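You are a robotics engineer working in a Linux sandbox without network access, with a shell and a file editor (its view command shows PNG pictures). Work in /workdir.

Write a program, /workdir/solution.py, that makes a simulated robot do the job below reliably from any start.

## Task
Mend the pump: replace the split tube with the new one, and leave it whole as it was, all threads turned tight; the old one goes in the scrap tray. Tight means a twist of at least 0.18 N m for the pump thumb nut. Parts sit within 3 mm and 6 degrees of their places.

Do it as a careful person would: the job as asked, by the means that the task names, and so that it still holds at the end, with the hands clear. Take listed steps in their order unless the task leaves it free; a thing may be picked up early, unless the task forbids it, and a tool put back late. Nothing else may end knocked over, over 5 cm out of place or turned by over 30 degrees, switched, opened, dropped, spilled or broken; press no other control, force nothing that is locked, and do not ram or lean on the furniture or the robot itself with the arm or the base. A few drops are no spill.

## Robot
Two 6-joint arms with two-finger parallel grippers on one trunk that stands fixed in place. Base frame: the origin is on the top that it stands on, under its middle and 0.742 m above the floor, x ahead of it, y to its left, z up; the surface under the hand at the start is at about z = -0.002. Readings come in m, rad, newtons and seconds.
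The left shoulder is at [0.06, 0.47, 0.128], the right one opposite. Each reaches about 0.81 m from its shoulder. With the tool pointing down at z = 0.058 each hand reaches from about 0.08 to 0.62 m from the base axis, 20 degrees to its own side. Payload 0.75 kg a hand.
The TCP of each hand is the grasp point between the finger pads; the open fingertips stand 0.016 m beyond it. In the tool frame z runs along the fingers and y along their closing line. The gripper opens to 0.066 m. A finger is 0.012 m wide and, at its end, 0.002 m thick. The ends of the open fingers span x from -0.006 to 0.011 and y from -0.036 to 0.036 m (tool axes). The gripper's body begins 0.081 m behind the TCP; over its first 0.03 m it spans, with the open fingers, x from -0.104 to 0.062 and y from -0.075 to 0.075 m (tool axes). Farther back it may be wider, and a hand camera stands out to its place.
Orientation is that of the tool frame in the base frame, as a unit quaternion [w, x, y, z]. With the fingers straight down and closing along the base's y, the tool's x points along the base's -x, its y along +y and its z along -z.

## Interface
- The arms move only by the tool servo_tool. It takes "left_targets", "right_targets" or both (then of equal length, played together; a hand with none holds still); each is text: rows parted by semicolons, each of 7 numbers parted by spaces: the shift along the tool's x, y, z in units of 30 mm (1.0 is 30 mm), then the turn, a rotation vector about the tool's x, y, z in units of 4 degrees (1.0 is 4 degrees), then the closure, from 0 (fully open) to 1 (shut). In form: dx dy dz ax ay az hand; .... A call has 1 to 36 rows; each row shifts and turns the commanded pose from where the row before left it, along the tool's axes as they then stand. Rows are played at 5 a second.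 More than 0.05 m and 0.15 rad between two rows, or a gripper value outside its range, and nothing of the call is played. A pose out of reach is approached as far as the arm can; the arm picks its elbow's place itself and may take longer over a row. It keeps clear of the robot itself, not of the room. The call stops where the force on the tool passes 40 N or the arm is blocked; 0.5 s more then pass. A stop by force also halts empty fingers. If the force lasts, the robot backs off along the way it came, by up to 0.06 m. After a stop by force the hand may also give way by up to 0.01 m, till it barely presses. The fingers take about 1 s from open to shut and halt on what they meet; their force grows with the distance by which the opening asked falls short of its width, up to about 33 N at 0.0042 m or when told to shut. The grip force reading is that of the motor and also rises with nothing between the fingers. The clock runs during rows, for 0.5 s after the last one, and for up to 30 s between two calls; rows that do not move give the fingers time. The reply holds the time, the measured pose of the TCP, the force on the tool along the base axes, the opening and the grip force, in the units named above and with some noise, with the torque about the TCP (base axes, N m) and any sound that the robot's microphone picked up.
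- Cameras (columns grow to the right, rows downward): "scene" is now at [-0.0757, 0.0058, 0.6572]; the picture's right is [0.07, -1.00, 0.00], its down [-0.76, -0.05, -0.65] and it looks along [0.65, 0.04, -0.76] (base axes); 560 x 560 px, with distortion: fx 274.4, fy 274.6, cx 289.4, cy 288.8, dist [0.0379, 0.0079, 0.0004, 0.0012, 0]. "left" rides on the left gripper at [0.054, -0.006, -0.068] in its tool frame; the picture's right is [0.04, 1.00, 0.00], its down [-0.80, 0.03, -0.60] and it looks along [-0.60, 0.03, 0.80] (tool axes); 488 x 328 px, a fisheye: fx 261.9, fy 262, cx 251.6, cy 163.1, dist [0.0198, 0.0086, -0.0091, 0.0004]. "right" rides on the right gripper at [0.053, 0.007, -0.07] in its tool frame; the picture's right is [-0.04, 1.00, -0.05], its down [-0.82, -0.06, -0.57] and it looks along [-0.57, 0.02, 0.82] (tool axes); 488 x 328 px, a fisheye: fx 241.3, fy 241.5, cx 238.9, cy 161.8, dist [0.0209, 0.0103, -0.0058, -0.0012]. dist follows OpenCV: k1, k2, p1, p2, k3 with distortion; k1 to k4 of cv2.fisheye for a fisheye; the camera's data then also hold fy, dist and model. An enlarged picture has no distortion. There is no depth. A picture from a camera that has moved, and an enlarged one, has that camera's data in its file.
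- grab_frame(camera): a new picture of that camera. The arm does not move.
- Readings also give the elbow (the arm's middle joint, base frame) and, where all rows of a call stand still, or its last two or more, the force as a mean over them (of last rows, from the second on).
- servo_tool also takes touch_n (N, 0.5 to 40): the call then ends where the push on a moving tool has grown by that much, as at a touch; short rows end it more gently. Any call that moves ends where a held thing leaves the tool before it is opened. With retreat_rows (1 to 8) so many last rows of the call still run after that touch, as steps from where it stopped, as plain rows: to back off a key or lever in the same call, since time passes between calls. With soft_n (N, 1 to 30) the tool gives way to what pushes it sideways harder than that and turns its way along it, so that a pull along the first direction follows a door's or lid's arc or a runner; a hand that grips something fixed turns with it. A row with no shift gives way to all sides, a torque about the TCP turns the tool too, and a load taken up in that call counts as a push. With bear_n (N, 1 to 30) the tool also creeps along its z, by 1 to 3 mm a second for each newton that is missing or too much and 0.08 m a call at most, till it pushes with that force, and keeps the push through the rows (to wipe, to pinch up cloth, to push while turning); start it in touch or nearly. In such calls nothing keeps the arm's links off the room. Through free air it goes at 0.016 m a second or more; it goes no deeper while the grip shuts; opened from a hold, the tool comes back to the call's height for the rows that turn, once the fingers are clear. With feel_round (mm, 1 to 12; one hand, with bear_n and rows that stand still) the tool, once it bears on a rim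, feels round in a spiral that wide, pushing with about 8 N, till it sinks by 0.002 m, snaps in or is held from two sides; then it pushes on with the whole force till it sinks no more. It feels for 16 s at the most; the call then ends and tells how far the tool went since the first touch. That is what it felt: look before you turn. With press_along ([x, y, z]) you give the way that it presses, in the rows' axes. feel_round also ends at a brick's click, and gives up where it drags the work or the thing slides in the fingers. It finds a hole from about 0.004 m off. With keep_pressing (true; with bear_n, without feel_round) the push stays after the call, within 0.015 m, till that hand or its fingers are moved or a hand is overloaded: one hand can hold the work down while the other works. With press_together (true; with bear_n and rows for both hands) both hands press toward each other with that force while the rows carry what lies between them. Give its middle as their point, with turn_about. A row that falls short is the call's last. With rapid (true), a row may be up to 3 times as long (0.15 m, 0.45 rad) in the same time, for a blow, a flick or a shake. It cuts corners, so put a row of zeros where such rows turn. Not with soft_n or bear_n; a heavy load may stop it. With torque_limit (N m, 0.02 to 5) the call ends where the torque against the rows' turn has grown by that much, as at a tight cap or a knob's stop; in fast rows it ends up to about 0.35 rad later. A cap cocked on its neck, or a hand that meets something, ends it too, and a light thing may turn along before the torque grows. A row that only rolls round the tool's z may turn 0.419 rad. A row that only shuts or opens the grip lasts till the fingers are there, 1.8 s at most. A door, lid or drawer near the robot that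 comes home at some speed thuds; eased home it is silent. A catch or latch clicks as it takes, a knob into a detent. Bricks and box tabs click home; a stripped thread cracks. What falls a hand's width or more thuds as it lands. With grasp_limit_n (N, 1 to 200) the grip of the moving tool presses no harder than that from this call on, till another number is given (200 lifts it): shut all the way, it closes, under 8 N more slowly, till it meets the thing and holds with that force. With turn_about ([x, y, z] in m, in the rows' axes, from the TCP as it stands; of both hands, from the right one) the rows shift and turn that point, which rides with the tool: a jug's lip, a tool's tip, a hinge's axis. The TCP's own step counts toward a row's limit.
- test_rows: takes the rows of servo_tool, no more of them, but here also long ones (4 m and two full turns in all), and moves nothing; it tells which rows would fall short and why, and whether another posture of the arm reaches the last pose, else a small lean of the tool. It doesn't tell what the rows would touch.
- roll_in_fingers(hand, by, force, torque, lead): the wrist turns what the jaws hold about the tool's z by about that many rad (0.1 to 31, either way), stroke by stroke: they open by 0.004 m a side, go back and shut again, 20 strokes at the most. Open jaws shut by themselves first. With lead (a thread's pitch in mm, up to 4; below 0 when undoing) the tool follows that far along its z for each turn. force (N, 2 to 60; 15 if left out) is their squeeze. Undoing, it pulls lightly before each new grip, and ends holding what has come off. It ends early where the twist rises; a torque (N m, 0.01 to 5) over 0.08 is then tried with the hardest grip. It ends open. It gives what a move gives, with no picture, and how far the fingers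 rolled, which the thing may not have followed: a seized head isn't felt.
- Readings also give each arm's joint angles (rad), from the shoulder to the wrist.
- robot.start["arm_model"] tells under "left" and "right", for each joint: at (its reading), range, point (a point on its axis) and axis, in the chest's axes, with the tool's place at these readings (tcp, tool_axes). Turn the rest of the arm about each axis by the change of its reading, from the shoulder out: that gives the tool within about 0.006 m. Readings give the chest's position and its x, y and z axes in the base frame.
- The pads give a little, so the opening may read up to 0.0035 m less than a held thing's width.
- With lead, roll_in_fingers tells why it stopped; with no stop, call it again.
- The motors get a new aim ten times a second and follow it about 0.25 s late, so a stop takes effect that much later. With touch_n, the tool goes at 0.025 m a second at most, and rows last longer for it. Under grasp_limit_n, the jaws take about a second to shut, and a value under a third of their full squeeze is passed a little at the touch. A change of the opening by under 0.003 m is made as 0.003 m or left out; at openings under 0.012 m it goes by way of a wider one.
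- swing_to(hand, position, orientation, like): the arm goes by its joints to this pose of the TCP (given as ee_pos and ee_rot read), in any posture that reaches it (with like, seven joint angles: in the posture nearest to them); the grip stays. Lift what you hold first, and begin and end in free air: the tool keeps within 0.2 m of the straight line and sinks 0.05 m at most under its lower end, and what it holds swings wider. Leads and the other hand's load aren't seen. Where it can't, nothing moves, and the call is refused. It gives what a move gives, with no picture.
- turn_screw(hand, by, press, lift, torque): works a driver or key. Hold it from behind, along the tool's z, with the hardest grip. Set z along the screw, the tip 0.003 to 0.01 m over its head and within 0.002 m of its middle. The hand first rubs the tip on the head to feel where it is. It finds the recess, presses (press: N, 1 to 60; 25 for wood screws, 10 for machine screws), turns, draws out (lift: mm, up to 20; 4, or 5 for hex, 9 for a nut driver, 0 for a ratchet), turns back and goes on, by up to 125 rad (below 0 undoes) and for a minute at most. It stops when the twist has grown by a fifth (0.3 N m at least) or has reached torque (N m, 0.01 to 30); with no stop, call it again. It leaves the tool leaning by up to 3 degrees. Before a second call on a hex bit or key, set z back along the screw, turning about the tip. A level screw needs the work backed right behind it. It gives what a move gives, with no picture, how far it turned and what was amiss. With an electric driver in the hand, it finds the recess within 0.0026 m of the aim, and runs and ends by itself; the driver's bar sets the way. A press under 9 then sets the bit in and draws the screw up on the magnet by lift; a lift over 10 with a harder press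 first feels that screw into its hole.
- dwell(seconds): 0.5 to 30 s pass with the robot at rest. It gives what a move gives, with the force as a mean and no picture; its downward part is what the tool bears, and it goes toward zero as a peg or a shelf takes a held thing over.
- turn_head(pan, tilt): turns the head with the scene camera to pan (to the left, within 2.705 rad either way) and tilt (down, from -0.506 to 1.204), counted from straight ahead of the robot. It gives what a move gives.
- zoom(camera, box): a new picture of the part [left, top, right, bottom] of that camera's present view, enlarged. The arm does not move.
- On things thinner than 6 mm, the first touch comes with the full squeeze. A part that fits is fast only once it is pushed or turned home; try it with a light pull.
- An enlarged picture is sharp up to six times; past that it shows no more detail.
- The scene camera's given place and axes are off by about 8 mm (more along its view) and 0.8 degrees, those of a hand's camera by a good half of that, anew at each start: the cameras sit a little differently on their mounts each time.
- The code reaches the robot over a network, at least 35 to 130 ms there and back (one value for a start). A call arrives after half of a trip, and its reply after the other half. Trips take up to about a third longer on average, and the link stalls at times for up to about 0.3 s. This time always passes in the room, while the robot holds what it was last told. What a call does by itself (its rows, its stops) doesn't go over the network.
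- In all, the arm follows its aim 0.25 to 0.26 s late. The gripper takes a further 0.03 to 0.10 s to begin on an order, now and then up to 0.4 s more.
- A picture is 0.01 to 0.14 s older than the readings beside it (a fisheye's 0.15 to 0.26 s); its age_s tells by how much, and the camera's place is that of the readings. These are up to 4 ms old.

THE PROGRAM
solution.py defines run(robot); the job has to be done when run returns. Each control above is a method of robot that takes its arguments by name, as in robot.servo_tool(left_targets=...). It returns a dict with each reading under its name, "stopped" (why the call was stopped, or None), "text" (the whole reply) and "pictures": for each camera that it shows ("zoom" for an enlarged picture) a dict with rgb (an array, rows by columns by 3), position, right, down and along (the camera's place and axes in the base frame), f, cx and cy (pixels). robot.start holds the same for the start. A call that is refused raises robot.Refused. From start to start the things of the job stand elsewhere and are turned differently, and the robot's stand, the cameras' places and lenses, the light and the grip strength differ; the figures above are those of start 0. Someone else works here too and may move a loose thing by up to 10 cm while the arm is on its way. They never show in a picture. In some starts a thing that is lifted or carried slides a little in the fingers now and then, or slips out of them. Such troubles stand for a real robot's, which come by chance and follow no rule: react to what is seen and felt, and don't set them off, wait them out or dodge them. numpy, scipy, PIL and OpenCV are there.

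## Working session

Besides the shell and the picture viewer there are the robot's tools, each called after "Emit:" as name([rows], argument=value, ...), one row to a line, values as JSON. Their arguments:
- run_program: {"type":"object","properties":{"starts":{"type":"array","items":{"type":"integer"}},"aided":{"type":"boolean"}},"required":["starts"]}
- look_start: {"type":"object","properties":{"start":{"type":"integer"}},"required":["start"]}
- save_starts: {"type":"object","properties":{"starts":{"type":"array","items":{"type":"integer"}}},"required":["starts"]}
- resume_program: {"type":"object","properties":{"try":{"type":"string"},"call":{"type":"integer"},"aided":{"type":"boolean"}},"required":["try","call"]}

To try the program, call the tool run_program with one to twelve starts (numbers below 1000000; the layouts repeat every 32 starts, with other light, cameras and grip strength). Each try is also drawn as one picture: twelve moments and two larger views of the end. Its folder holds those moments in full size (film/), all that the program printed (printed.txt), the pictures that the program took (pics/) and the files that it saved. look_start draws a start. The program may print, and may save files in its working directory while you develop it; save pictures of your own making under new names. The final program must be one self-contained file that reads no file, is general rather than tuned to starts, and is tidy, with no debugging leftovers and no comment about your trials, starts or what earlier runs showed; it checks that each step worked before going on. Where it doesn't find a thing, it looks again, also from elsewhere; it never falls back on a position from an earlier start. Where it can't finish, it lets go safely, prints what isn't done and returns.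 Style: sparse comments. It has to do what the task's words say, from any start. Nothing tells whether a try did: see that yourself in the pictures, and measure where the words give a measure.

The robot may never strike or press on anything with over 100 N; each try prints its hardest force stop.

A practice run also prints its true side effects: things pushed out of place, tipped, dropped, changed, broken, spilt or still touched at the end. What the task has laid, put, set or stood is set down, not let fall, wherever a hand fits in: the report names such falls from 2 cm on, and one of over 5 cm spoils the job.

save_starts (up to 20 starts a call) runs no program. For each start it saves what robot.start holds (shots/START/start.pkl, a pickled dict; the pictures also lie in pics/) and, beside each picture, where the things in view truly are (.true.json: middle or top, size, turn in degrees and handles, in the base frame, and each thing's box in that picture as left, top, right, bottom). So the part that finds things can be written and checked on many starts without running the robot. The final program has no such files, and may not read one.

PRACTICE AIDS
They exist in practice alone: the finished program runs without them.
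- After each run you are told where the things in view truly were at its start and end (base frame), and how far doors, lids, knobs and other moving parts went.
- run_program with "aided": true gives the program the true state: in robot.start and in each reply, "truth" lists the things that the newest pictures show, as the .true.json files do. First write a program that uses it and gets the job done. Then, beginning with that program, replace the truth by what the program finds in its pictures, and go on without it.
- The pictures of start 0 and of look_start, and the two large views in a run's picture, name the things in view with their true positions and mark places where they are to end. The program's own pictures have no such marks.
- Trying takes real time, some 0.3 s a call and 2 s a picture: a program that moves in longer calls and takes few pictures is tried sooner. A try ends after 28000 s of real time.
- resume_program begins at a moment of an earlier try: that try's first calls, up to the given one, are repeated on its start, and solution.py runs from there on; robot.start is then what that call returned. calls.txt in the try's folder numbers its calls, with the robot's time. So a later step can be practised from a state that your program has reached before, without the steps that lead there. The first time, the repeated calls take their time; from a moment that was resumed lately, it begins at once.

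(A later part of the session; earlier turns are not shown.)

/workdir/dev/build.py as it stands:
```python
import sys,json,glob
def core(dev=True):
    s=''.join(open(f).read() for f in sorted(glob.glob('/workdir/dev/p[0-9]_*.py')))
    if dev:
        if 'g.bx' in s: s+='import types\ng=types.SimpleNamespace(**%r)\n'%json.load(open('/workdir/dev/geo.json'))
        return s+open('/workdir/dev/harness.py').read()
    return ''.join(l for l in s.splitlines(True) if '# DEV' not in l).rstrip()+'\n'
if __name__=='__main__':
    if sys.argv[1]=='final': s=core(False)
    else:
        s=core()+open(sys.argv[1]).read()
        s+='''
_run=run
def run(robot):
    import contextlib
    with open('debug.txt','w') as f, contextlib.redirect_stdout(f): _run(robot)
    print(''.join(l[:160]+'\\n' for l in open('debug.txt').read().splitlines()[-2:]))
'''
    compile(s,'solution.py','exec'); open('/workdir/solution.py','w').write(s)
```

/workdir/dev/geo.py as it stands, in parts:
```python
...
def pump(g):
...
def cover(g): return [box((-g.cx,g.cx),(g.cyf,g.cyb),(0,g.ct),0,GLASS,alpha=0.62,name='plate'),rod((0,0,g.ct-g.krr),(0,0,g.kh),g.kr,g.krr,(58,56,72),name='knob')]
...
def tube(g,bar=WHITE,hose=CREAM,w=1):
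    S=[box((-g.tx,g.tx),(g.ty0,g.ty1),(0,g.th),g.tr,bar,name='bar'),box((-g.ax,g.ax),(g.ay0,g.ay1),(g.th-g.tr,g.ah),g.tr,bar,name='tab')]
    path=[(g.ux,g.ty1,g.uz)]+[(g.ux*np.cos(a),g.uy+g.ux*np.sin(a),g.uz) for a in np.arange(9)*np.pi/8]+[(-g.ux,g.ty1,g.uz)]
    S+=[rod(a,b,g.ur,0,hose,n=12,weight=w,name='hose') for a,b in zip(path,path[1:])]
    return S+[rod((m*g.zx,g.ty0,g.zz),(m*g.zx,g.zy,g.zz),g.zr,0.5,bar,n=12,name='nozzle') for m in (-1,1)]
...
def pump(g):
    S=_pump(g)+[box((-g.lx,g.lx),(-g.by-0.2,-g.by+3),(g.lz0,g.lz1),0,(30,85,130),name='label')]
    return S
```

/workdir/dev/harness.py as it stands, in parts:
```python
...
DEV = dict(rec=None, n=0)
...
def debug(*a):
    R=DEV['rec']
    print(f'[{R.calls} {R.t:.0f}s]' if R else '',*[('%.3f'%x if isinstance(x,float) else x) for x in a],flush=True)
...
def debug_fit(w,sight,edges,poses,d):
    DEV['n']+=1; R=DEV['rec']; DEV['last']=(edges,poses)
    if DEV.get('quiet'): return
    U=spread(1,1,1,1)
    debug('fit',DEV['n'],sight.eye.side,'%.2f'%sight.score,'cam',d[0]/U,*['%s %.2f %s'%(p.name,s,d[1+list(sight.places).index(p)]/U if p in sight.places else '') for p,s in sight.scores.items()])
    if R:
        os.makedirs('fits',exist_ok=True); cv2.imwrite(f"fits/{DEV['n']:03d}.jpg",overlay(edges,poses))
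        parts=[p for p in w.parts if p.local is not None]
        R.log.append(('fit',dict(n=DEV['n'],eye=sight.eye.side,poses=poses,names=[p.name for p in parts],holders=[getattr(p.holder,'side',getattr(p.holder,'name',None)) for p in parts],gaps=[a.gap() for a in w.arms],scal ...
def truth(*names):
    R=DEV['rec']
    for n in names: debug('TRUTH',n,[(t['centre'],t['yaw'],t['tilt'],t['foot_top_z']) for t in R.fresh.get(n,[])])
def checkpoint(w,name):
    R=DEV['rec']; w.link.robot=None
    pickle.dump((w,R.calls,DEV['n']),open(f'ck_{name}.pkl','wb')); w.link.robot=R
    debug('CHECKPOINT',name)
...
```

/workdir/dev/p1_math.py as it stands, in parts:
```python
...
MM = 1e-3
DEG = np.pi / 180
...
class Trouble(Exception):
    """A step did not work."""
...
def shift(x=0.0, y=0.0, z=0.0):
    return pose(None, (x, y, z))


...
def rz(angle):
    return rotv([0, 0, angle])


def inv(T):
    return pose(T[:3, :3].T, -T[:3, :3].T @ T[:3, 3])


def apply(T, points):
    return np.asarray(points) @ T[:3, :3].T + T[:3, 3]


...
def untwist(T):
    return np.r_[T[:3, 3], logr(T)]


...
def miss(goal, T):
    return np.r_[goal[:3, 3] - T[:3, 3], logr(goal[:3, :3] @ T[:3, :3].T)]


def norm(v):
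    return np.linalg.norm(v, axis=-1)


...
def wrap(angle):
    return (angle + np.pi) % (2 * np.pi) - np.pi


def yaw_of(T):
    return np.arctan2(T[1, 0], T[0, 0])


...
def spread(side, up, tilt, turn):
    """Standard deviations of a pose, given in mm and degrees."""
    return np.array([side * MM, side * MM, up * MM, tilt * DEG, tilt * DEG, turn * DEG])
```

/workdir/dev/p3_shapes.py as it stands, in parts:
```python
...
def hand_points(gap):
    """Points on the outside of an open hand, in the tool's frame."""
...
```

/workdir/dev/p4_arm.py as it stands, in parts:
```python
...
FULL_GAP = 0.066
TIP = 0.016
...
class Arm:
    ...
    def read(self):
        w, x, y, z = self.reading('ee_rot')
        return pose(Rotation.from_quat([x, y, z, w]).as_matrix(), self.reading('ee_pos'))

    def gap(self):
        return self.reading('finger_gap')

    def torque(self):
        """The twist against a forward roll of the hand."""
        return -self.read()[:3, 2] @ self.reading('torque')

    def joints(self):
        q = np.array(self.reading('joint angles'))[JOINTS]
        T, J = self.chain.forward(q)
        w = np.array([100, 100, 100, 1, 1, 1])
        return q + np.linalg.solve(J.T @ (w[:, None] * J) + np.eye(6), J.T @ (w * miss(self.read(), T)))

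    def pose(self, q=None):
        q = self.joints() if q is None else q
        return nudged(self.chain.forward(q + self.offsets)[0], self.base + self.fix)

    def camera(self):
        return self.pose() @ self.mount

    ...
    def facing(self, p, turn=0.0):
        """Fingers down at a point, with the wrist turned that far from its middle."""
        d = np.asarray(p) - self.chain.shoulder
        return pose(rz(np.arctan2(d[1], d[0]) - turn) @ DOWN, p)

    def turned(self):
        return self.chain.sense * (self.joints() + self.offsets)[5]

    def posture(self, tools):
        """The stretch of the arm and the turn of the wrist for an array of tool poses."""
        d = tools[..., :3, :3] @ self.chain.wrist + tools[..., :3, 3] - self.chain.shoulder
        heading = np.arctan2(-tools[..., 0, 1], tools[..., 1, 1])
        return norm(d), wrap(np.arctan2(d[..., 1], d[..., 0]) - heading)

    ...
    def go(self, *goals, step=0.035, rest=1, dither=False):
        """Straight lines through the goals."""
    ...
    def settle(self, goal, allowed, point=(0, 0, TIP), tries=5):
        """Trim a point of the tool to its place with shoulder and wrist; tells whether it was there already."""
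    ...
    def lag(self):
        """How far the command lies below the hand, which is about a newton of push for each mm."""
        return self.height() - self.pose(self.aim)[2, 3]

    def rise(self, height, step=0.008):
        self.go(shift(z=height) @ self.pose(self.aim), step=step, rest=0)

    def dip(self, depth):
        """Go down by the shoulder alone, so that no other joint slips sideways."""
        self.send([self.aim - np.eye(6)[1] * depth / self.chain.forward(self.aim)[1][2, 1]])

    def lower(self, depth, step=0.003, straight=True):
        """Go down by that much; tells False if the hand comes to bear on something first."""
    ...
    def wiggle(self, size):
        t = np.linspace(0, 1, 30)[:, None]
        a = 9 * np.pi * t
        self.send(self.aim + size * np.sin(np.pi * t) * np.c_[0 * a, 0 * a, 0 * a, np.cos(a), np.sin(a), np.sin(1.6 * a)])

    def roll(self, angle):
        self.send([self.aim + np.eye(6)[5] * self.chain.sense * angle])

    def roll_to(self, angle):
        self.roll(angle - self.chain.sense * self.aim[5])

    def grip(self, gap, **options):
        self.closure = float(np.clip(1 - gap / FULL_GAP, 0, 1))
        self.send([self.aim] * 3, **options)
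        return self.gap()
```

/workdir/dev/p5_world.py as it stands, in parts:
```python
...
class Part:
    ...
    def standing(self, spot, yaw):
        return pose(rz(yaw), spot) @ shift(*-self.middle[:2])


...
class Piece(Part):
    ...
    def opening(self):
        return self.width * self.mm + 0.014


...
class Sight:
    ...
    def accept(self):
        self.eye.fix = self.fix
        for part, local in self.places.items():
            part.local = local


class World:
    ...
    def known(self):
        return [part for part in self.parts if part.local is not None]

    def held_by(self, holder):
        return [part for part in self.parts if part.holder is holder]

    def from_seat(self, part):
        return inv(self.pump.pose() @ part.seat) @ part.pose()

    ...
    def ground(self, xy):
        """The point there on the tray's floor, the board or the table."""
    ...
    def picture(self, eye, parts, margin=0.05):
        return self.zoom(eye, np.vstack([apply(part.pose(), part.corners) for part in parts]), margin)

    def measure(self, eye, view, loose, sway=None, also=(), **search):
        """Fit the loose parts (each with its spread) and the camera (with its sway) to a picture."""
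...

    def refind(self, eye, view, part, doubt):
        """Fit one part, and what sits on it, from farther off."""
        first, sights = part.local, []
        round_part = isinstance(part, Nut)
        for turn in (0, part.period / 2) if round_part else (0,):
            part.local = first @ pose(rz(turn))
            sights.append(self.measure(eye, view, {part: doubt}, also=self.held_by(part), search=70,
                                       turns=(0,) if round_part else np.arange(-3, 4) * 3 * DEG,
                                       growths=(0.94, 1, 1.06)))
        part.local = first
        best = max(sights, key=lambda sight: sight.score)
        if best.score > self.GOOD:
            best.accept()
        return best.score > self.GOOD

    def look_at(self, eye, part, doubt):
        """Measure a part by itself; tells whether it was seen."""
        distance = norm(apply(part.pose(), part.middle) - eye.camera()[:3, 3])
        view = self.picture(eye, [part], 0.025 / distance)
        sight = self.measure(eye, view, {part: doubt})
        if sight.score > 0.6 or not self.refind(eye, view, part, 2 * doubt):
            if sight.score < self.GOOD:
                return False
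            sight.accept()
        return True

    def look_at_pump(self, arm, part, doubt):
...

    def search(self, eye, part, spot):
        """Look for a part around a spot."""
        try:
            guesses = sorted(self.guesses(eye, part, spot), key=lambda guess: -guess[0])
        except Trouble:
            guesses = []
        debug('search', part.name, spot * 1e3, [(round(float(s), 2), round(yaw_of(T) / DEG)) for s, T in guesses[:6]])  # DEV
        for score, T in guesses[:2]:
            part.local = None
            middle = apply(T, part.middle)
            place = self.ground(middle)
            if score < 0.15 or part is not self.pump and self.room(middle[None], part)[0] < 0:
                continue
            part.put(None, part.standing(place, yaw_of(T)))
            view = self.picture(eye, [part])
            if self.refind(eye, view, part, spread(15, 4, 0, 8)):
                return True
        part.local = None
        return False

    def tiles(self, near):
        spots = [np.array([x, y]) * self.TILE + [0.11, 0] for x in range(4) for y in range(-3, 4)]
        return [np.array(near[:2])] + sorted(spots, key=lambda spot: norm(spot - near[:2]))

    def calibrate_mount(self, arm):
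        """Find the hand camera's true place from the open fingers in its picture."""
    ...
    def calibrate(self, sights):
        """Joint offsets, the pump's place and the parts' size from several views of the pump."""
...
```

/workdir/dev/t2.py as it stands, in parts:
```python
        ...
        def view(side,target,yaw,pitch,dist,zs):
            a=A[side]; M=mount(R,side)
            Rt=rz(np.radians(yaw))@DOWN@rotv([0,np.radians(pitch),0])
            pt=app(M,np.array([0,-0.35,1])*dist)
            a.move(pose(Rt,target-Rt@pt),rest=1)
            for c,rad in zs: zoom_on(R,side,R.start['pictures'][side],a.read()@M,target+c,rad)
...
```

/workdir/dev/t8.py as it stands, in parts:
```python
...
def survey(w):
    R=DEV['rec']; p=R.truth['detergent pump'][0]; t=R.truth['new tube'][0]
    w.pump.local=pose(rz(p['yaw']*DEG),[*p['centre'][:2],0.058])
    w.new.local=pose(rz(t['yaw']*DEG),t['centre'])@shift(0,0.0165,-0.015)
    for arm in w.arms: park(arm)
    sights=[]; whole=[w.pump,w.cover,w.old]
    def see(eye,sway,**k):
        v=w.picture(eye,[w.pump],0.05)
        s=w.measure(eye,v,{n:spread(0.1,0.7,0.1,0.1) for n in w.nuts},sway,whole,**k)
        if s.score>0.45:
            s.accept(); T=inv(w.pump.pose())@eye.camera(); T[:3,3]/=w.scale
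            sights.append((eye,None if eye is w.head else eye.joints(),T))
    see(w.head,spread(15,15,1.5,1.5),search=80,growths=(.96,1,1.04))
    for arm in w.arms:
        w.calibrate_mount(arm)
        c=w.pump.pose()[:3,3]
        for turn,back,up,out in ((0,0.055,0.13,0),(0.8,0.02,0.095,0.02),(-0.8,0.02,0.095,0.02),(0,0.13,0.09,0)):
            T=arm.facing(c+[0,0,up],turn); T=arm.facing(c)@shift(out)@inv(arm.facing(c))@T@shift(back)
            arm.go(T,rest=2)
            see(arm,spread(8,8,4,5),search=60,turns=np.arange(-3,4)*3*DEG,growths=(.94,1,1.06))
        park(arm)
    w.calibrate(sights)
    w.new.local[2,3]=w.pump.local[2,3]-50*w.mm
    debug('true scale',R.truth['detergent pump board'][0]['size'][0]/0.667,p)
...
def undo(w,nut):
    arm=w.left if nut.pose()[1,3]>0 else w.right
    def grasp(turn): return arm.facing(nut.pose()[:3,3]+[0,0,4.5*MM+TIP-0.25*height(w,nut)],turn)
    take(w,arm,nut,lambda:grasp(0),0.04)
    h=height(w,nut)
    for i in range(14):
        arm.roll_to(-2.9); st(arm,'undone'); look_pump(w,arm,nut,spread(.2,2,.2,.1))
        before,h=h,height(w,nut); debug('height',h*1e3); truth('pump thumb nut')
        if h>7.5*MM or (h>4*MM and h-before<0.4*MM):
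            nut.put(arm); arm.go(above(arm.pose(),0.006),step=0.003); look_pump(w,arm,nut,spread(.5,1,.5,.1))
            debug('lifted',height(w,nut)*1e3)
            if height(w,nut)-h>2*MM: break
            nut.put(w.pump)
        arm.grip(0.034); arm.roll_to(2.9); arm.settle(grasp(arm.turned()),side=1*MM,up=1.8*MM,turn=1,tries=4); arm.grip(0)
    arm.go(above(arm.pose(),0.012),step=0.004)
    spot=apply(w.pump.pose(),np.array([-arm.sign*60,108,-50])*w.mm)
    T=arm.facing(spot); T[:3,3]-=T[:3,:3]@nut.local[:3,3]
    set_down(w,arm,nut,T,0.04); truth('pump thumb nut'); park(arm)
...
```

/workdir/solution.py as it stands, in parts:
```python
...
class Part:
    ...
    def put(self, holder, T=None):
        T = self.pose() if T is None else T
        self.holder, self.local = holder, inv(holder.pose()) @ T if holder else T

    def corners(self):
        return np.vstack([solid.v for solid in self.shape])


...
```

```bash
cd /workdir && cat > dev/p6_handling.py <<'E'
# ---------------------------------------------------------------- taking and placing

class Handling(World):
    def __init__(self, robot):
        super().__init__(robot)
        self.out = list(self.arms)

    def clear(self, but=None):
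        """Park the hands, out of each other's way and out of the head's view."""
        for arm in [arm for arm in self.out if arm is not but]:
            self.cross(arm, arm.facing([0.27, arm.sign * 0.34, 0.22]))
            self.out.remove(arm)

    def cross(self, arm, goal, **options):
        """Go to the goal over the top of the pump."""
        top = 0.11 if self.pump.local is None else self.pump.pose()[2, 3] + self.pump.corners[:, 2].max()
        points = np.vstack([(0, 0, TIP)] + [apply(part.local, part.corners) for part in self.held_by(arm)])
        ends = [(T, top + 0.022 - apply(T, points)[:, 2].min()) for T in (arm.pose(), goal)]
        arm.go(*[shift(z=lift) @ T for T, lift in ends if lift > 0], goal, **options)

    def travel(self, arm, goal):
        self.clear(but=arm)
        self.out = [arm]
        self.cross(arm, goal, rest=2)

    def find(self, part, near):
        """Search the work place with the head's camera, then with those of the hands."""
        self.clear()
        for tile in self.tiles(near):
            if self.search(self.head, part, self.ground(tile)):
                return
        for tile in self.tiles(near):
            arm = self.left if tile[1] > 0 else self.right
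            post = arm.facing([*tile, 0.19]) @ shift(0.07)
            if 0.3 < arm.posture(post)[0] < 0.58 and norm(post[:2, 3]) > 0.16 and tile[0] < 0.4:
                self.travel(arm, post)
                if self.search(arm, part, self.ground(tile)):
                    return
        raise Trouble(f'the {part.name} was not found')

    def at_pump(self, part):
        return norm((inv(self.pump.pose()) @ part.pose())[:2, 3] - part.seat[:2, 3]) < 0.025

    def see(self, arm, part):
        """Measure a part with a hand's camera."""
        held = part.holder is arm
        if held and not self.holds(arm, part):
            raise Trouble(f'the {part.name} slipped out')
        if part.holder is self.pump:
            doubt = spread(0.4, 1, 0.3, 0.5)
        else:
            doubt = spread(0.8, 0.8, 1.2, 1.2) if held else spread(4, 2, 0.7, 2.5)
        if isinstance(part, Nut):
            doubt[5] = 8 * DEG
        if not (self.look_at_pump if self.at_pump(part) else self.look_at)(arm, part, doubt):
            raise Trouble(f'the {part.name} is not where it was')

    def holds(self, arm, part):
        return -0.004 < arm.gap() - part.width * part.mm < 0.003

    def efforts(self, part, places, grasps):
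        """How awkward each grasp is, by place, arm and grasp; infinite where it cannot be had."""
        tools, result = np.array(places)[:, None] @ np.array(grasps), []
        lean = np.arccos(np.clip(-tools[..., 2, 2], -1, 1))
        for arm in self.arms:
            stretch, turn = arm.posture(shift(z=0.035) @ tools)
            ok = (stretch > 0.22) & (stretch < 0.592) & (np.abs(turn) < 2.75)
            points = tools[ok][:, :3, :3] @ hand_points(part.opening()).T + tools[ok][:, :3, 3:]
            room = self.room(points.transpose(0, 2, 1), part)
            cost = np.where(ok, 3 * (stretch / 0.59) ** 20 + (turn / 2) ** 2 + lean / 0.15, np.inf)
            cost[ok] += np.where(room < -MM, np.inf, np.maximum(1 - room / 0.012, 0) ** 2).sum(1)
            result.append(cost)
        return np.stack(result, 1)

    def free_places(self, part):
        """The nearest poses in which the part can stand clear of everything, and how far off they are."""
        grid = np.mgrid[0.02:0.42:0.02, -0.28:0.29:0.02].reshape(2, -1).T
        turns = (0,) if isinstance(part, Cover) else np.arange(6) * np.pi / 3
        places = np.array([part.standing(spot, yaw_of(self.pump.pose()) + turn)
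                           for spot in map(self.ground, grid[norm(grid) > 0.18]) for turn in turns])
        half = part.corners.max(0) - part.middle
        outline = [(*(part.middle + half * [x, y, 0])[:2], 0.006) for x in (-1, 0, 1) for y in (-1, 0, 1)]
        points = np.array([apply(T, outline) for T in places])
        inset = self.inset(self.pump, self.pump.shape[-1], points)
        ok = (inset > 0.01).all(1) | (inset < -0.015).all(1)
        ok &= (apply(inv(self.pump.pose()), points)[..., 1] < 0.07).all(1) & (np.abs(points[..., 1]) < 0.31).all(1)
        places = places[ok][(self.room(points[ok], part) > 0.027).all(1)]
        if not len(places):
            raise Trouble(f'there is no room for the {part.name}')
        distances = norm(places[:, :3, 3] - part.pose()[:3, 3])
        nearest = np.argsort(distances)[:40 * len(turns)]
        return places[nearest], distances[nearest]

    def fetch(self, part, places, costs=0):
        """Get the part into a hand that can take it to one of the places; gives that place's index."""
        costs = np.reshape(costs, (-1, 1, 1))
        if part.holder in self.arms:
            total = (costs + self.efforts(part, places, [inv(part.local)]))[:, self.arms.index(part.holder), 0]
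            if np.isfinite(total.min()):
                return total.argmin()
            raise Trouble(f'the {part.name} cannot get there in this grasp')
        grasps = [part.grasp(turn, lean) for turn in part.turns for lean in part.leans]
        first, last = self.efforts(part, [part.pose()], grasps), costs + self.efforts(part, places, grasps)
        if not np.isfinite(first + last).any():
            stops, distances = self.free_places(part)
            between = self.efforts(part, stops, grasps)
            onward = (between + last.min(0)).min((1, 2)) + distances / 0.05
            if not np.isfinite((first + between).min((1, 2)) + onward).any():
                raise Trouble(f'the {part.name} is out of reach')
            self.set_down(part, stops[self.fetch(part, stops, onward)])
            return self.fetch(part, places, costs)
        place, side, grasp = np.unravel_index((first + last).argmin(), last.shape)
        debug('plan', part.name, self.arms[side].side, 'cost', (first + last).min(), 'grasp', grasp, 'to', places[place][:3, 3] * 1e3)  # DEV
        self.take(self.arms[side], part, grasps[grasp])
        self.lift(part)
        return place

    def take(self, arm, part, grasp):
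        arm.closure = 1 - part.opening() / FULL_GAP
        self.travel(arm, shift(z=0.04) @ part.pose() @ grasp)
        for height in (0.018, 0):
            self.see(arm, part)
            goal = part.pose() @ grasp
            arm.go(shift(z=arm.height() - goal[2, 3]) @ goal, shift(z=height - MM) @ goal, step=0.008, dither=True)
        arm.settle(goal, spread(1.2, 1.5, 3, 2), tries=3)
        arm.grip(0, grasp_limit_n=200)
        debug('took', part.name, arm.gap(), miss(goal, arm.pose()) / spread(1, 1, 1, 1))  # DEV
        if not self.holds(arm, part):
            raise Trouble(f'the grip missed the {part.name}')
        part.put(arm)

    def lift(self, part):
        arm, seated = part.holder, self.at_pump(part)
        arm.dip(-0.007)
        for _ in range(3):
            arm.rise((part.free + 8) * part.mm - self.height(part) if seated else 0.02, step=0.005)
            self.see(arm, part)
            if not seated or self.height(part) > (part.free + 1) * part.mm:
                return
            arm.wiggle(0.02)
            if self.height(part) < part.free * part.mm / 2:
                break
        raise Trouble(f'the {part.name} does not come off')

    def release(self, part, holder=None):
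        arm = part.holder
        arm.dip(0.001 - max(arm.lag(), 0.001))
        part.put(holder)
        arm.grip(part.opening())
        arm.dip(-0.007)
        arm.rise(0.025)

    def set_down(self, part, place):
        arm = part.holder
        self.travel(arm, shift(z=0.03) @ place @ inv(part.local))
        self.see(arm, part)
        self.touch_down(part, place)

    def touch_down(self, part, place):
        arm = part.holder
        arm.go(shift(z=0.006) @ place @ inv(part.local), step=0.01)
        if arm.lower(0.03):
            raise Trouble(f'the {part.name} found nothing to stand on')
        debug('touched', part.name, (part.pose() - place)[:3, 3] * 1e3)  # DEV
        self.release(part)
        self.see(arm, part)

    def put_aside(self, part):
        places, distances = self.free_places(part)
        self.set_down(part, places[self.fetch(part, places, distances / 0.05)])

    def align(self, part, height, offset):
        """Bring a held part to a height over its seat."""
        arm = part.holder
        allowed = spread(0.4, 2, 1.5, 15 if isinstance(part, Nut) else 0.35)
        for attempt in range(4):
            self.see(arm, part)
            turn = np.round(yaw_of(self.from_seat(part)) / part.period) * part.period
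            goal = self.pump.pose() @ part.seat @ pose(rz(turn), (*offset, height)) @ inv(part.local)
            if not attempt:
                arm.go(shift(z=0.012) @ goal, goal, step=0.005, dither=True)
            elif arm.settle(goal, allowed, apply(part.local, np.r_[part.tips[:2], 0] * part.mm)):
                break

    def insert(self, part):
        """Lower a held part into its seat, as far as it goes by itself."""
        arm, mm = part.holder, part.mm
        for attempt in range(8):
            offset = 0.45 * MM * np.sqrt(attempt) * rz(2.4 * attempt)[:2, 0]
            self.align(part, (part.free + 3) * mm, offset)
            debug('aligned', part.name, untwist(self.from_seat(part)) / spread(1, 1, 1, 1))  # DEV
            if not arm.lower(self.height(part) - (part.free - 4) * mm, 0.002, straight=False):
                self.see(arm, part); debug('on rim', part.name, untwist(self.from_seat(part)) / spread(1, 1, 1, 1))  # DEV
                arm.wiggle(0.03)
            for _ in range(3):
                arm.lower(self.height(part) + 0.003)
                before = self.height(part)
                arm.wiggle(0.02)
                if self.height(part) < part.home * mm or self.height(part) > before - MM:
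                    break
            self.see(arm, part)
            debug('inserted', part.name, untwist(self.from_seat(part)) / spread(1, 1, 1, 1)); truth(TRUE[part.name], 'detergent pump')  # DEV
            if self.height(part) < part.home * mm:
                return
            arm.dip(-0.01)
            arm.rise((part.free + 12) * mm - self.height(part))
        raise Trouble(f'the {part.name} does not go into its place')

    def install(self, part):
        turns = np.arange(12) * part.period if isinstance(part, Nut) else (0,)
        places = [self.pump.pose() @ part.seat @ pose(rz(turn)) for turn in turns]
        place = places[self.fetch(part, places)]
        self.travel(part.holder, shift(z=(part.free + 18) * part.mm) @ place @ inv(part.local))
        checkpoint(self, 'over_' + part.name)  # DEV
        self.insert(part)


E
cat > dev/p7_job.py <<'E'
# ---------------------------------------------------------------- the job

class Repair(Handling):
    STROKE = 2.85
    TIGHT = 0.33

    def survey(self):
        """Find the pump, and learn from it how the arms and cameras truly stand."""
        self.find(self.pump, (0.26, 0))
        sights = []

        def sight(eye, sway, **search):
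            nuts = {nut: spread(0.1, 0.7, 0, 8) for nut in self.nuts}
            seen = self.measure(eye, self.picture(eye, [self.pump]), nuts, sway, [self.pump, self.cover, self.old],
                                search=70, growths=(0.94, 1, 1.06), **search)
            if seen.score > self.GOOD:
                seen.accept()
                T = inv(self.pump.pose()) @ eye.camera()
                sights.append((eye, None if eye is self.head else eye.joints(), pose(T[:3, :3], T[:3, 3] / self.scale)))
            return seen.score > self.GOOD

        sight(self.head, spread(5, 9, 0.5, 0.5))
        for arm in self.arms:
            count, mounted, middle = 0, self.calibrate_mount(arm), self.pump.pose()[:3, 3]
            for turn, back, up, out in ((0, 55, 130, 0), (0.8, 20, 95, 20), (-0.8, 20, 95, 20), (0, 130, 90, 0)):
                over = apply(arm.facing(middle), np.array([out, 0, -up]) * MM)
                self.travel(arm, arm.facing(over, turn) @ shift(back * MM))
                mounted = mounted or self.calibrate_mount(arm)
                count += sight(arm, spread(8, 8, 4, 5), turns=np.arange(-3, 4) * 3 * DEG)
            if count < 3:
                raise Trouble(f'the {arm.side} camera does not make out the pump')
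        self.calibrate(sights)
        for part, x in ((self.new, -0.17), (self.tray, 0.23)):
            self.find(part, apply(self.pump.pose(), (x, 0, 0)))

    def on_nut(self, arm, nut, turn):
        """The tool's pose for turning a nut on its stud, with the fingertips clear of the cover."""
        height = 4.5 * MM + 0.75 * max(self.height(nut), 0)
        return arm.facing(apply(self.pump.pose() @ nut.seat, (0, 0, height + TIP)), turn)

    def grip_nut(self, nut):
        arm = min(self.arms, key=lambda arm: norm(arm.chain.shoulder - nut.pose()[:3, 3]))
        self.take(arm, nut, inv(nut.pose()) @ self.on_nut(arm, nut, 0))
        return arm

    def regrip(self, arm, nut, turn, force):
        arm.grip(nut.width * nut.mm + 0.008)
        arm.roll_to(turn)
        arm.settle(self.on_nut(arm, nut, arm.turned()), spread(1, 1.5, 3, 30), tries=3)
        arm.grip(0, grasp_limit_n=force)
        if not self.holds(arm, nut):
            raise Trouble(f'the grip missed the {nut.name}')

    def unscrew(self, nut):
        arm = self.grip_nut(nut)
        nut.put(self.pump)
        for _ in range(16):
            before = self.height(nut)
            arm.roll_to(-self.STROKE)
            self.see(arm, nut)
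            height = self.height(nut)
            debug('height', height * 1e3); truth('pump thumb nut')  # DEV
            if height > 7.5 * MM or 4 * MM < height < before + 0.4 * MM:
                nut.put(arm)
                arm.dip(-0.012 - arm.lag())
                self.see(arm, nut)
                debug('lifted', self.height(nut) * 1e3, 'lag', arm.lag() * 1e3)  # DEV
                if self.height(nut) > height + 2 * MM:
                    return self.lift(nut)
                nut.put(self.pump)
                arm.dip(-arm.lag())
            self.regrip(arm, nut, self.STROKE, 200)
        raise Trouble(f'the {nut.name} does not come off')

    def run_down(self, arm, nut):
        """Turn a nut down with a grip so light that it slips when the nut is home."""
        for _ in range(16):
            before = self.height(nut)
            if before > 4 * MM:
                arm.dip(max(0.005 - arm.lag(), 0))
            arm.roll_to(self.STROKE)
            twist_now = arm.torque()
            self.see(arm, nut)
            debug('height', self.height(nut) * 1e3, 'twist', twist_now, 'lag', arm.lag() * 1e3, 'tips', (arm.height() - TIP - (self.pump.pose() @ nut.seat)[2, 3]) * 1e3); truth('pump thumb nut')  # DEV
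            if before < 1.5 * MM and before - 0.4 * MM < self.height(nut) < 1.2 * MM:
                return
            arm.dip(0.002 - max(arm.lag(), 0.002))
            self.regrip(arm, nut, -self.STROKE, 10)
        raise Trouble(f'the {nut.name} does not run down')

    def tighten(self, arm, nut):
        def twists():
            for _ in range(24):
                arm.roll(0.04)
                debug('twist', arm.torque(), (arm.aim - arm.joints())[5])  # DEV
                yield arm.torque()

        for attempt in range(4):
            arm.grip(nut.width * nut.mm + 0.008)
            arm.roll_to(-1)
            friction = np.mean([twist_now for _, twist_now in zip(range(5), twists())][1:])
            self.regrip(arm, nut, -0.7 + 0.13 * attempt, 200)
            before = 0
            for twist_now in twists():
                if min(before, twist_now) - friction > self.TIGHT - 0.03 * attempt:
                    return
                before = twist_now
        raise Trouble(f'the {nut.name} does not get tight')

    def take_off_nut(self, nut):
        self.unscrew(nut)
        self.put_aside(nut)

    def scrap(self, tube):
        def places():
            return [tube.standing(self.ground(self.tray.pose()[:3, 3]), yaw_of(self.tray.pose()) + turn)
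                    for turn in np.arange(4) * np.pi / 2]

        choice = self.fetch(tube, places())
        arm = tube.holder
        self.travel(arm, shift(z=0.05) @ places()[choice] @ inv(tube.local))
        self.see(arm, tube)
        self.see(arm, self.tray)
        arm.go(shift(z=0.035) @ places()[choice] @ inv(tube.local))
        self.touch_down(tube, places()[choice])

    def put_in(self, part):
        self.install(part)
        arm = part.holder
        self.release(part, self.pump)
        self.see(arm, part)
        debug('seated', part.name, untwist(self.from_seat(part)) / spread(1, 1, 1, 1))  # DEV

    def put_on_nut(self, nut):
        self.install(nut)
        arm = nut.holder
        nut.put(self.pump)
        self.run_down(arm, nut)
        checkpoint(self, 'snug_' + nut.name)  # DEV
        self.tighten(arm, nut)
        nut.put(arm)
        self.release(nut, self.pump)
        self.see(arm, nut)
        debug('seated', nut.name, untwist(self.from_seat(nut)) / spread(1, 1, 1, 1)); truth('pump thumb nut')  # DEV

    def steps(self):
        return [*[(self.take_off_nut, nut) for nut in self.nuts], (self.put_aside, self.cover), (self.scrap, self.old),
                (self.put_in, self.new), (self.put_in, self.cover), *[(self.put_on_nut, nut) for nut in self.nuts]]


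E
python3 - <<'E'
s=open('/workdir/dev/harness.py').read()
s=s.replace("def truth(*names):","TRUE={'left nut':'pump thumb nut','right nut':'pump thumb nut','cover':'pump cover','new tube':'new tube','split tube':'split tube','scrap tray':'scrap tray','pump':'detergent pump'}\ndef truth(*names):")
s=s.replace("open(f'ck_{name}.pkl','wb')","open(f'ck_{name}.pkl'.replace(' ','_'),'wb')")
s=s.replace("def checkpoint(w,name):","""def compare(w):
    for p in w.known():
        c=apply(p.pose(),p.middle); ts=DEV['rec'].truth.get(TRUE[p.name],[])
        if ts:
            t=min(ts,key=lambda t:norm(c-t['centre'])); debug('ERR',p.name,(c-t['centre'])*1e3,'yaw %.0f'%(wrap(yaw_of(p.pose())-t['yaw']*DEG)/DEG))
def checkpoint(w,name):""")
open('/workdir/dev/harness.py','w').write(s)
E
cat > dev/t10.py <<'E'
def trial(R):
    w=Repair(R); w.survey(); compare(w); checkpoint(w,'s0')
E
python3 dev/build.py dev/t10.py && du -sh runs && df -h /workdir | tail -1
```

```text
780M	runs
/dev/vda        252G  2.4G   79G   3% /
```

Emit:
run_program(starts=[1,3,4,13], aided=true)

```text
start 1: the program ran to its end; ended at 40 s after 29 calls; force stops 0; side effects: none; picture: runs/015_start1/film.png
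truly, at the start (base frame, m): pump rotor middle [0.316, 0.015, 0.067], turned -96.0 degrees; new tube middle [0.41, 0.138, 0.023], turned 27.0 degrees; pump cover middle [0.311, 0.015, 0.087], turned -96.0 degrees; pump thumb nut middle [0.318, 0.067, 0.089], turned -96.0 degrees; pump thumb nut middle [0.306, -0.036, 0.09], turned -5.0 degrees; split tube middle [0.295, 0.017, 0.074], turned -96.0 degrees; scrap tray top [0.299, -0.236, 0.012], turned 79.0 degrees; detergent pump middle [0.312, 0.015, 0.052], turned -96.0 degrees; scrap tray middle [0.299, -0.236, 0.02], turned 79.0 degrees; detergent pump board middle [0.33, 0.013, 0.008], turned -96.0 degrees; detergent pump leaflet middle [0.581, -0.023, 0.129], turned -96.0 degrees
truly, at the end (base frame, m): pump rotor middle [0.316, 0.015, 0.067], turned -96.0 degrees; new tube middle [0.41, 0.138, 0.023], turned 27.0 degrees; pump cover middle [0.311, 0.015, 0.087], turned -96.0 degrees; pump thumb nut middle [0.318, 0.067, 0.089], turned -96.0 degrees; pump thumb nut middle [0.306, -0.036, 0.09], turned -5.0 degrees; split tube middle [0.295, 0.017, 0.074], turned -96.0 degrees; scrap tray top [0.299, -0.236, 0.012], turned 79.0 degrees; scrap tray middle [0.299, -0.236, 0.02], turned 79.0 degrees; detergent pump middle [0.312, 0.015, 0.052], turned -96.0 degrees; detergent pump board middle [0.33, 0.013, 0.008], turned -96.0 degrees
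[29 39s] CHECKPOINT s0
[29 39s] real time 48 cpu 7

start 3: the program ran to its end; ended at 39 s after 29 calls; force stops 0; side effects: none; picture: runs/015_start3/film.png
truly, at the start (base frame, m): pump rotor middle [0.312, -0.037, 0.07], turned -83.0 degrees; new tube middle [0.311, 0.107, 0.025], turned -171.0 degrees; pump cover middle [0.307, -0.037, 0.091], turned -83.0 degrees; pump thumb nut middle [0.301, 0.016, 0.093], turned -83.0 degrees; pump thumb nut middle [0.314, -0.09, 0.093], turned -83.0 degrees; split tube middle [0.29, -0.039, 0.077], turned -83.0 degrees; scrap tray top [0.356, -0.28, 0.013], turned 4.0 degrees; detergent pump middle [0.307, -0.037, 0.055], turned -83.0 degrees; detergent pump board middle [0.326, -0.035, 0.009], turned -83.0 degrees; detergent pump leaflet middle [0.583, 0.096, 0.131], turned -85.0 degrees; scrap tray middle [0.356, -0.28, 0.022], turned 4.0 degrees
truly, at the end (base frame, m): pump rotor middle [0.312, -0.037, 0.07], turned -83.0 degrees; new tube middle [0.311, 0.107, 0.025], turned -171.0 degrees; pump cover middle [0.307, -0.037, 0.091], turned -83.0 degrees; pump thumb nut middle [0.301, 0.016, 0.093], turned -83.0 degrees; pump thumb nut middle [0.314, -0.09, 0.093], turned -83.0 degrees; split tube middle [0.29, -0.039, 0.077], turned -83.0 degrees; scrap tray top [0.356, -0.28, 0.013], turned 4.0 degrees; scrap tray middle [0.356, -0.28, 0.022], turned 4.0 degrees; detergent pump middle [0.307, -0.037, 0.055], turned -83.0 degrees; detergent pump board middle [0.326, -0.035, 0.009], turned -83.0 degrees; detergent pump leaflet middle [0.583, 0.096, 0.131], turned -85.0 degrees
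[29 38s] CHECKPOINT s0
[29 38s] real time 47 cpu 7

start 4: the program ran to its end; ended at 41 s after 29 calls; force stops 0; side effects: none; picture: runs/015_start4/film.png
truly, at the start (base frame, m): pump rotor middle [0.285, -0.057, 0.07], turned -95.0 degrees; new tube middle [0.348, 0.08, 0.025], turned 103.0 degrees; pump cover middle [0.281, -0.057, 0.09], turned -95.0 degrees; pump thumb nut middle [0.286, -0.005, 0.092], turned -95.0 degrees; pump thumb nut middle [0.277, -0.109, 0.092], turned -95.0 degrees; split tube middle [0.264, -0.055, 0.077], turned -95.0 degrees; scrap tray top [0.255, -0.309, 0.014], turned 86.0 degrees; detergent pump middle [0.281, -0.057, 0.055], turned -95.0 degrees; detergent pump board middle [0.3, -0.058, 0.01], turned -95.0 degrees; scrap tray middle [0.255, -0.309, 0.022], turned 86.0 degrees; detergent pump leaflet middle [0.564, -0.041, 0.131], turned -95.0 degrees
truly, at the end (base frame, m): pump rotor middle [0.285, -0.057, 0.07], turned -95.0 degrees; new tube middle [0.348, 0.08, 0.025], turned 103.0 degrees; pump cover middle [0.281, -0.057, 0.09], turned -95.0 degrees; pump thumb nut middle [0.286, -0.005, 0.092], turned -95.0 degrees; pump thumb nut middle [0.277, -0.109, 0.092], turned -95.0 degrees; split tube middle [0.264, -0.055, 0.077], turned -95.0 degrees; scrap tray top [0.255, -0.309, 0.014], turned 86.0 degrees; scrap tray middle [0.255, -0.309, 0.022], turned 86.0 degrees; detergent pump middle [0.281, -0.057, 0.055], turned -95.0 degrees; detergent pump board middle [0.3, -0.058, 0.01], turned -95.0 degrees; detergent pump leaflet middle [0.564, -0.041, 0.131], turned -95.0 degrees
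[29 40s] CHECKPOINT s0
[29 40s] real time 48 cpu 7

start 13: the program ran to its end; ended at 20 s after 14 calls; force stops 0; side effects: none; picture: runs/015_start13/film.png
truly, at the start (base frame, m): pump rotor middle [0.327, 0.041, 0.069], turned -87.0 degrees; new tube middle [0.416, 0.203, 0.021], turned 2.0 degrees; pump cover middle [0.322, 0.041, 0.09], turned -87.0 degrees; pump thumb nut middle [0.319, 0.096, 0.092], turned -87.0 degrees; pump thumb nut middle [0.325, -0.015, 0.092], turned -87.0 degrees; split tube middle [0.304, 0.04, 0.076], turned -87.0 degrees; scrap tray top [0.324, -0.222, 0.01], turned 88.0 degrees; detergent pump middle [0.322, 0.041, 0.053], turned -87.0 degrees; detergent pump board middle [0.342, 0.042, 0.006], turned -87.0 degrees; scrap tray middle [0.324, -0.222, 0.018], turned 88.0 degrees; detergent pump leaflet middle [0.606, 0.022, 0.126], turned -83.0 degrees
truly, at the end (base frame, m): pump rotor middle [0.327, 0.041, 0.069], turned -87.0 degrees; new tube middle [0.416, 0.203, 0.021], turned 2.0 degrees; pump cover middle [0.322, 0.041, 0.09], turned -87.0 degrees; pump thumb nut middle [0.319, 0.096, 0.092], turned -87.0 degrees; pump thumb nut middle [0.325, -0.015, 0.092], turned -87.0 degrees; split tube middle [0.304, 0.04, 0.076], turned -87.0 degrees; scrap tray top [0.324, -0.222, 0.01], turned 88.0 degrees; detergent pump middle [0.322, 0.041, 0.053], turned -87.0 degrees; detergent pump board middle [0.342, 0.042, 0.006], turned -87.0 degrees; scrap tray middle [0.324, -0.222, 0.018], turned 88.0 degrees; detergent pump leaflet middle [0.606, 0.022, 0.126], turned -83.0 degrees
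<run_path>.Trouble: the left camera does not make out the pump
[14 19s] real time 24 cpu 3
```

```bash
cd /workdir && sed -i 's/for p,s in sight.scores.items()\])$/for p,s in sight.scores.items()])/' dev/harness.py; cat > /workdir/d <<'E'
#!/bin/bash
# d run [grep]
grep -E "${2:-.}" /workdir/runs/$1/debug.txt | sed -E 's/ +/ /g; s/\[ /[/g; s/ \]/]/g; s/-0\.( |\])/0\1/g; s/([0-9])\.( |\])/\1\2/g; s/(\.[0-9][0-9])[0-9]\b/\1/g' | cut -c1-${W:-190}
E
chmod +x d; ./d 015_start13; for s in 1 3 4; do ./d 015_start$s 'search|scene|ERR|calib|mount'; done
```

```text
[3 5s] search pump [260 0 62.8] [(0.4, -90), (0.34, 90), (0.25, -80), (0.21, 110), (0.18, 80), (0.18, 70)]
[4 5s] fit 1 scene 0.72 cam [0 0 0 0 0 0] pump 0.82 [1 -10.1 12.1 0 0 2] cover 0.81 left nut 0.52 right nut 0.57 split tube 0.52 
[5 5s] fit 2 scene 0.78 cam [-3.8 -2.1 -3 0.2 -0.4 0] left nut 0.91 [0 0 0 0 0 13.2] right nut 0.89 [0 0 0 0 0 13.1] pump 0.85 cover 0.76 split tube 0.55 
[6 5s] mount left 0.90 [-1.6 2 -6.3 -0.2 0.2 0.3]
[8 9s] fit 3 left 0.69 cam [-15.4 -24.2 8.5 -1 -0.3 -3.8] left nut 0.86 [0 0 -0.1 0 0 1.4] right nut 0.82 [0 0 0.1 0 0 1.6] pump 0.74 cover 0.58 split tube 0.60 
[10 12s] fit 4 left 0.28 cam [-17.1 -19.5 10 -1 -0.2 -3.7] left nut 0.07 [0 0 0 0 0 -0.2] right nut 0.16 [0 0 -0.1 0 0 0.6] pump 0.32 cover 0.35 split tube 0.29 
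[12 17s] fit 5 left 0.80 cam [-16 -24 10 -0.8 -0.4 -3.7] left nut 0.89 [0 0 0.1 0 0 0.2] right nut 0.00 [0 0 0 0 0 0] pump 0.87 cover 0.85 split tube 0.62 
[14 19s] fit 6 left 0.16 cam [-2.8 -6.7 13.6 -7.3 -1.5 -3.3] left nut 0.04 [0 0 0.1 0 0 1.8] right nut 0.02 [0 0 -0.1 0 0 0] pump 0.15 cover 0.28 split tube 0.17 
Traceback (most recent call last):
 File "solution.py", line 1397, in run
 try: trial(R)
 ~~~~~^^^
 File "solution.py", line 1403, in trial
 w=Repair(R); w.survey(); compare(w); checkpoint(w,'s0')
 ~~~~~~~~^^
 File "solution.py", line 1212, in survey
 raise Trouble(f'the {arm.side} camera does not make out the pump')
<run_path>.Trouble: the left camera does not make out the pump
[14 19s] real time 24 cpu 3
[3 5s] search pump [260 0 62.8] [(0.27, -100), (0.24, -90), (0.2, 80), (0.2, 100), (0.19, 110), (0.18, 90)]
[4 5s] fit 1 scene 0.71 cam [0 0 0 0 0 0] pump 0.81 [-1.2 9.6 -22.1 0 0 3.8] cover 0.84 left nut 0.62 right nut 0.44 split tube 0.48 
[5 5s] fit 2 scene 0.78 cam [-6.1 -5.3 -4.4 0.5 -0.6 0] left nut 0.83 [0 0 0.1 0 0 13.6] right nut 0.90 [0 0 0.9 0 0 -12.5] pump 0.83 cover 0.90 split tube 0.49 
[6 5s] mount left 0.95 [1.4 2.1 4.8 -0.2 0 -0.1]
[15 20s] mount right 0.88 [0.2 0.5 2 -0.2 -0.1 -0.2]
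[24 35s] calibrated 0.99 [-0.2 -0.1 -0.3 -0.3 1.6 0.9] [-0.2 -0.2 -0.4 1.4 0.3 -3.1] [310 17.4 61.9] res [0.5 0.7 1.3 1.1 0.4 0.4 0.6 1 0.6]
[26 39s] search new tube [328.7 186.4 12.4] [(0.56, 20), (0.54, 30), (0.45, 10), (0.4, 40), (0.37, -150), (0.35, -160)]
[27 39s] fit 11 scene 0.87 cam [0 0 0 0 0 0] new tube 0.87 [3.1 0.4 -4.2 0 0 6.8]
[28 39s] search scrap tray [284.8 -211.2 12.4] [(0.57, 80), (0.51, 170), (0.41, 70), (0.4, 90), (0.35, 0), (0.35, 160)]
[29 39s] fit 12 scene 0.52 cam [0 0 0 0 0 0] scrap tray 0.52 [-2.1 -4.7 -5.4 0 0 -0.8]
[29 39s] ERR pump [-3.6 2.6 4.7] yaw -0
[29 39s] ERR cover [-1.5 2.5 2.1] yaw -0
[29 39s] ERR left nut [-2.3 1.6 2.4] yaw 16
[29 39s] ERR right nut [-1.6 2.2 1.4] yaw -105
[29 39s] ERR split tube [-2.2 2.3 3] yaw -0
[29 39s] ERR new tube [0.1 1.4 0.2] yaw -0
[29 39s] ERR scrap tray [1.6 2.1 -0.8] yaw 0
[3 4s] search pump [260 0 62.8] [(0.3, -80), (0.26, -90), (0.23, 100), (0.22, 90), (0.17, 80), (0.17, 70)]
[4 4s] fit 1 scene 0.66 cam [0 0 0 0 0 0] pump 0.78 [0.4 -6.3 9.5 0 0 -3.9] cover 0.86 left nut 0.51 right nut 0.54 split tube 0.30 
[5 4s] fit 2 scene 0.74 cam [4.1 6.6 2 -0.6 0.4 -0.1] left nut 0.85 [0 0 0 0 0 13.5] right nut 0.83 [0 0 0 0 0 -13.4] pump 0.79 cover 0.90 split tube 0.38 
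[6 4s] mount left 0.88 [-0.8 0.1 7.5 0.2 0 -0.2]
[15 19s] mount right 0.92 [0.3 1.3 -2.8 -0.1 -0.1 0.2]
[24 34s] calibrated 1.01 [0.8 0.2 -0.4 -0.1 -2.3 0.9] [-0.7 -0.1 -0.3 0.1 0.6 0.4] [312.2 -40 66.9] res [0.7 0.7 0.9 0.5 0.6 0.5 0.6 0.8 0.5]
[26 38s] search new tube [293 128.9 15.9] [(0.71, -170), (0.57, 180), (0.52, -160), (0.42, 170), (0.42, 0), (0.41, 10)]
[27 38s] fit 11 scene 0.88 cam [0 0 0 0 0 0] new tube 0.88 [0.1 2 1.6 0 0 -1.5]
[28 38s] search scrap tray [338.3 -268.6 15.9] [(0.5, 0), (0.45, 90), (0.42, 10), (0.39, 100), (0.3, 80), (0.29, 170)]
[29 38s] fit 12 scene 0.51 cam [0 0 0 0 0 0] scrap tray 0.51 [3.2 -3 -5.1 0 0 2.5]
[29 38s] ERR pump [3.6 -3.2 6.4] yaw -1
[29 38s] ERR cover [4.7 -3.1 3.8] yaw -1
[29 38s] ERR left nut [5.3 -3.4 4.1] yaw 14
[29 38s] ERR right nut [4.2 -2.7 4.1] yaw -16
[29 38s] ERR split tube [4.6 -3 5.3] yaw -1
[29 38s] ERR new tube [6.3 -3.1 7.9] yaw -0
[29 38s] ERR scrap tray [2.8 -1.1 1] yaw -1
[3 5s] search pump [260 0 62.8] [(0.32, -90), (0.26, -100), (0.22, 90), (0.2, 80), (0.18, -80), (0.17, 70)]
[4 5s] fit 1 scene 0.73 cam [0 0 0 0 0 0] pump 0.78 [2 13.1 -23.1 0 0 -4.4] cover 0.87 left nut 0.61 right nut 0.68 split tube 0.53 
[5 5s] fit 2 scene 0.81 cam [-7 -1.2 -5.1 0.1 -0.7 0] left nut 0.94 [0 0 0 0 0 -13.2] right nut 0.90 [0 0 0.1 0 0 -12.7] pump 0.83 cover 0.89 split tube 0.58 
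[6 5s] mount left 0.93 [0.5 -0.3 2.6 0.1 0 -0.4]
[15 20s] mount right 0.95 [1.7 4.6 0.1 -0.2 -0.1 -0.1]
[24 36s] calibrated 1.00 [-0.2 0.2 -0.3 0.4 0.7 -2.3] [0.9 -0.1 -0.2 -2.4 -0.2 4.8] [281 -57.4 64.4] res [0.5 0.4 0.6 0.3 0.5 0.9 0.4 0.7 0.8]
[26 40s] search new tube [294.6 112 14.4] [(0.54, 100), (0.53, 110), (0.42, 120), (0.41, 90), (0.38, 130), (0.37, 80)]
[27 40s] fit 11 scene 0.80 cam [0 0 0 0 0 0] new tube 0.80 [-0.2 -1.9 -2.6 0 0 3.7]
[28 40s] search scrap tray [262.7 -286.7 14.4] [(0.56, 90), (0.5, 80), (0.43, 0), (0.42, 170), (0.34, 100), (0.33, 10)]
[29 40s] fit 12 scene 0.62 cam [0 0 0 0 0 0] scrap tray 0.62 [-6.2 -4 -8.2 0 0 -3.9]
[29 40s] ERR pump [-1.6 -0.3 4.1] yaw 0
[29 40s] ERR cover [-0.5 -0.4 1.8] yaw 0
[29 40s] ERR left nut [-0.8 -0.6 2.1] yaw -14
[29 40s] ERR right nut [-0.1 -0.2 2.1] yaw -14
[29 40s] ERR split tube [-0.4 -1 2.5] yaw 0
[29 40s] ERR new tube [0.4 -1.8 1.9] yaw 1
[29 40s] ERR scrap tray [5.5 -2.2 -3.6] yaw 0
```

```bash
cd /workdir && cat > ed.py <<'E'
def sub(f,a,b,n=1):
    p='/workdir/dev/'+f; s=open(p).read()
    assert s.count(a)>=1,(f,'missing',a[:60])
    assert n==0 or s.count(a)==n,(f,s.count(a),a[:60])
    open(p,'w').write(s.replace(a,b))
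def between(f,a,b,new):
    p='/workdir/dev/'+f; s=open(p).read(); i=s.index(a); j=s.index(b,i+1) if b else len(s)
    open(p,'w').write(s[:i]+new+s[j:])
M,V,S,A,W,H,J='p1_math.py p2_vision.py p3_shapes.py p4_arm.py p5_world.py p6_handling.py p7_job.py'.split()
E
python3 - <<'E'
from ed import *
between(W,'    def search(','    def tiles(','''    def search(self, eye, part, spot):
        """Look for a part around a spot."""
        try:
            guesses = sorted(self.guesses(eye, part, spot), key=lambda guess: -guess[0])
        except Trouble:
            guesses = []
        debug('search', part.name, spot * 1e3, [(round(float(s), 2), round(yaw_of(T) / DEG)) for s, T in guesses[:6]])  # DEV
        best, tried = (self.GOOD, None), []
        for score, T in guesses:
            if score < max(0.15, 0.7 * guesses[0][0]) or best[0] > 0.7 or len(tried) == 3:
                break
            if any(norm(miss(T, other) / spread(30, 30, 1, 35)) < 1 for other in tried):
                continue
            tried.append(T)
            part.local, middle = None, apply(T, part.middle)
            if part is self.pump or self.room(middle[None], part)[0] > 0:
                part.local = part.standing(self.ground(middle), yaw_of(T))
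                score = self.refind(eye, self.picture(eye, [part]), part, spread(15, 4, 0, 8))
                best = max(best, (score, part.local), key=lambda found: found[0])
        part.local = best[1]
        return part.local is not None

''')
sub(W,'''        if best.score > self.GOOD:
            best.accept()
        return best.score > self.GOOD
''','''        if best.score > least:
            best.accept()
        return best.score
''')
sub(W,'''    def refind(self, eye, view, part, doubt):
        """Fit one part, and what sits on it, from farther off."""''','''    def refind(self, eye, view, part, doubt, least=GOOD):
        """Fit one part, and what sits on it, from farther off; gives the score."""''')
sub(W,'''        if sight.score > 0.6 or not self.refind(eye, view, part, 2 * doubt):
            if sight.score < self.GOOD:
                return False
            sight.accept()
        return True
''','''        least = max(sight.score, self.GOOD)
        if sight.score < 0.62 and self.refind(eye, view, part, 2 * doubt, least) > least:
            return True
        if sight.score > self.GOOD:
            sight.accept()
        return sight.score > self.GOOD
''')
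sub(J,'''T[:3, 3] / self.scale)))
''','''T[:3, 3] / self.scale)))
                self.calibrate(sights)
''')
sub(J,'''        self.calibrate(sights)
        for part, x''','''        for part, x''')
sub(J,'search=70','search=100')
E
cat > dev/t10.py <<'E'
def trial(R):
    w=Repair(R); w.survey(); compare(w); checkpoint(w,'s0')
    for k,(step,part) in enumerate(w.steps()):
        debug('STEP',step.__name__,part.name); step(part); checkpoint(w,f's{k+1}')
    w.clear(); debug('ALL DONE')
E
python3 dev/build.py dev/t10.py; python3 mont.py /tmp/m.png 3 0.5 runs/015_start{1,3,4}/fits/012.jpg
```

```text
(no output)
```

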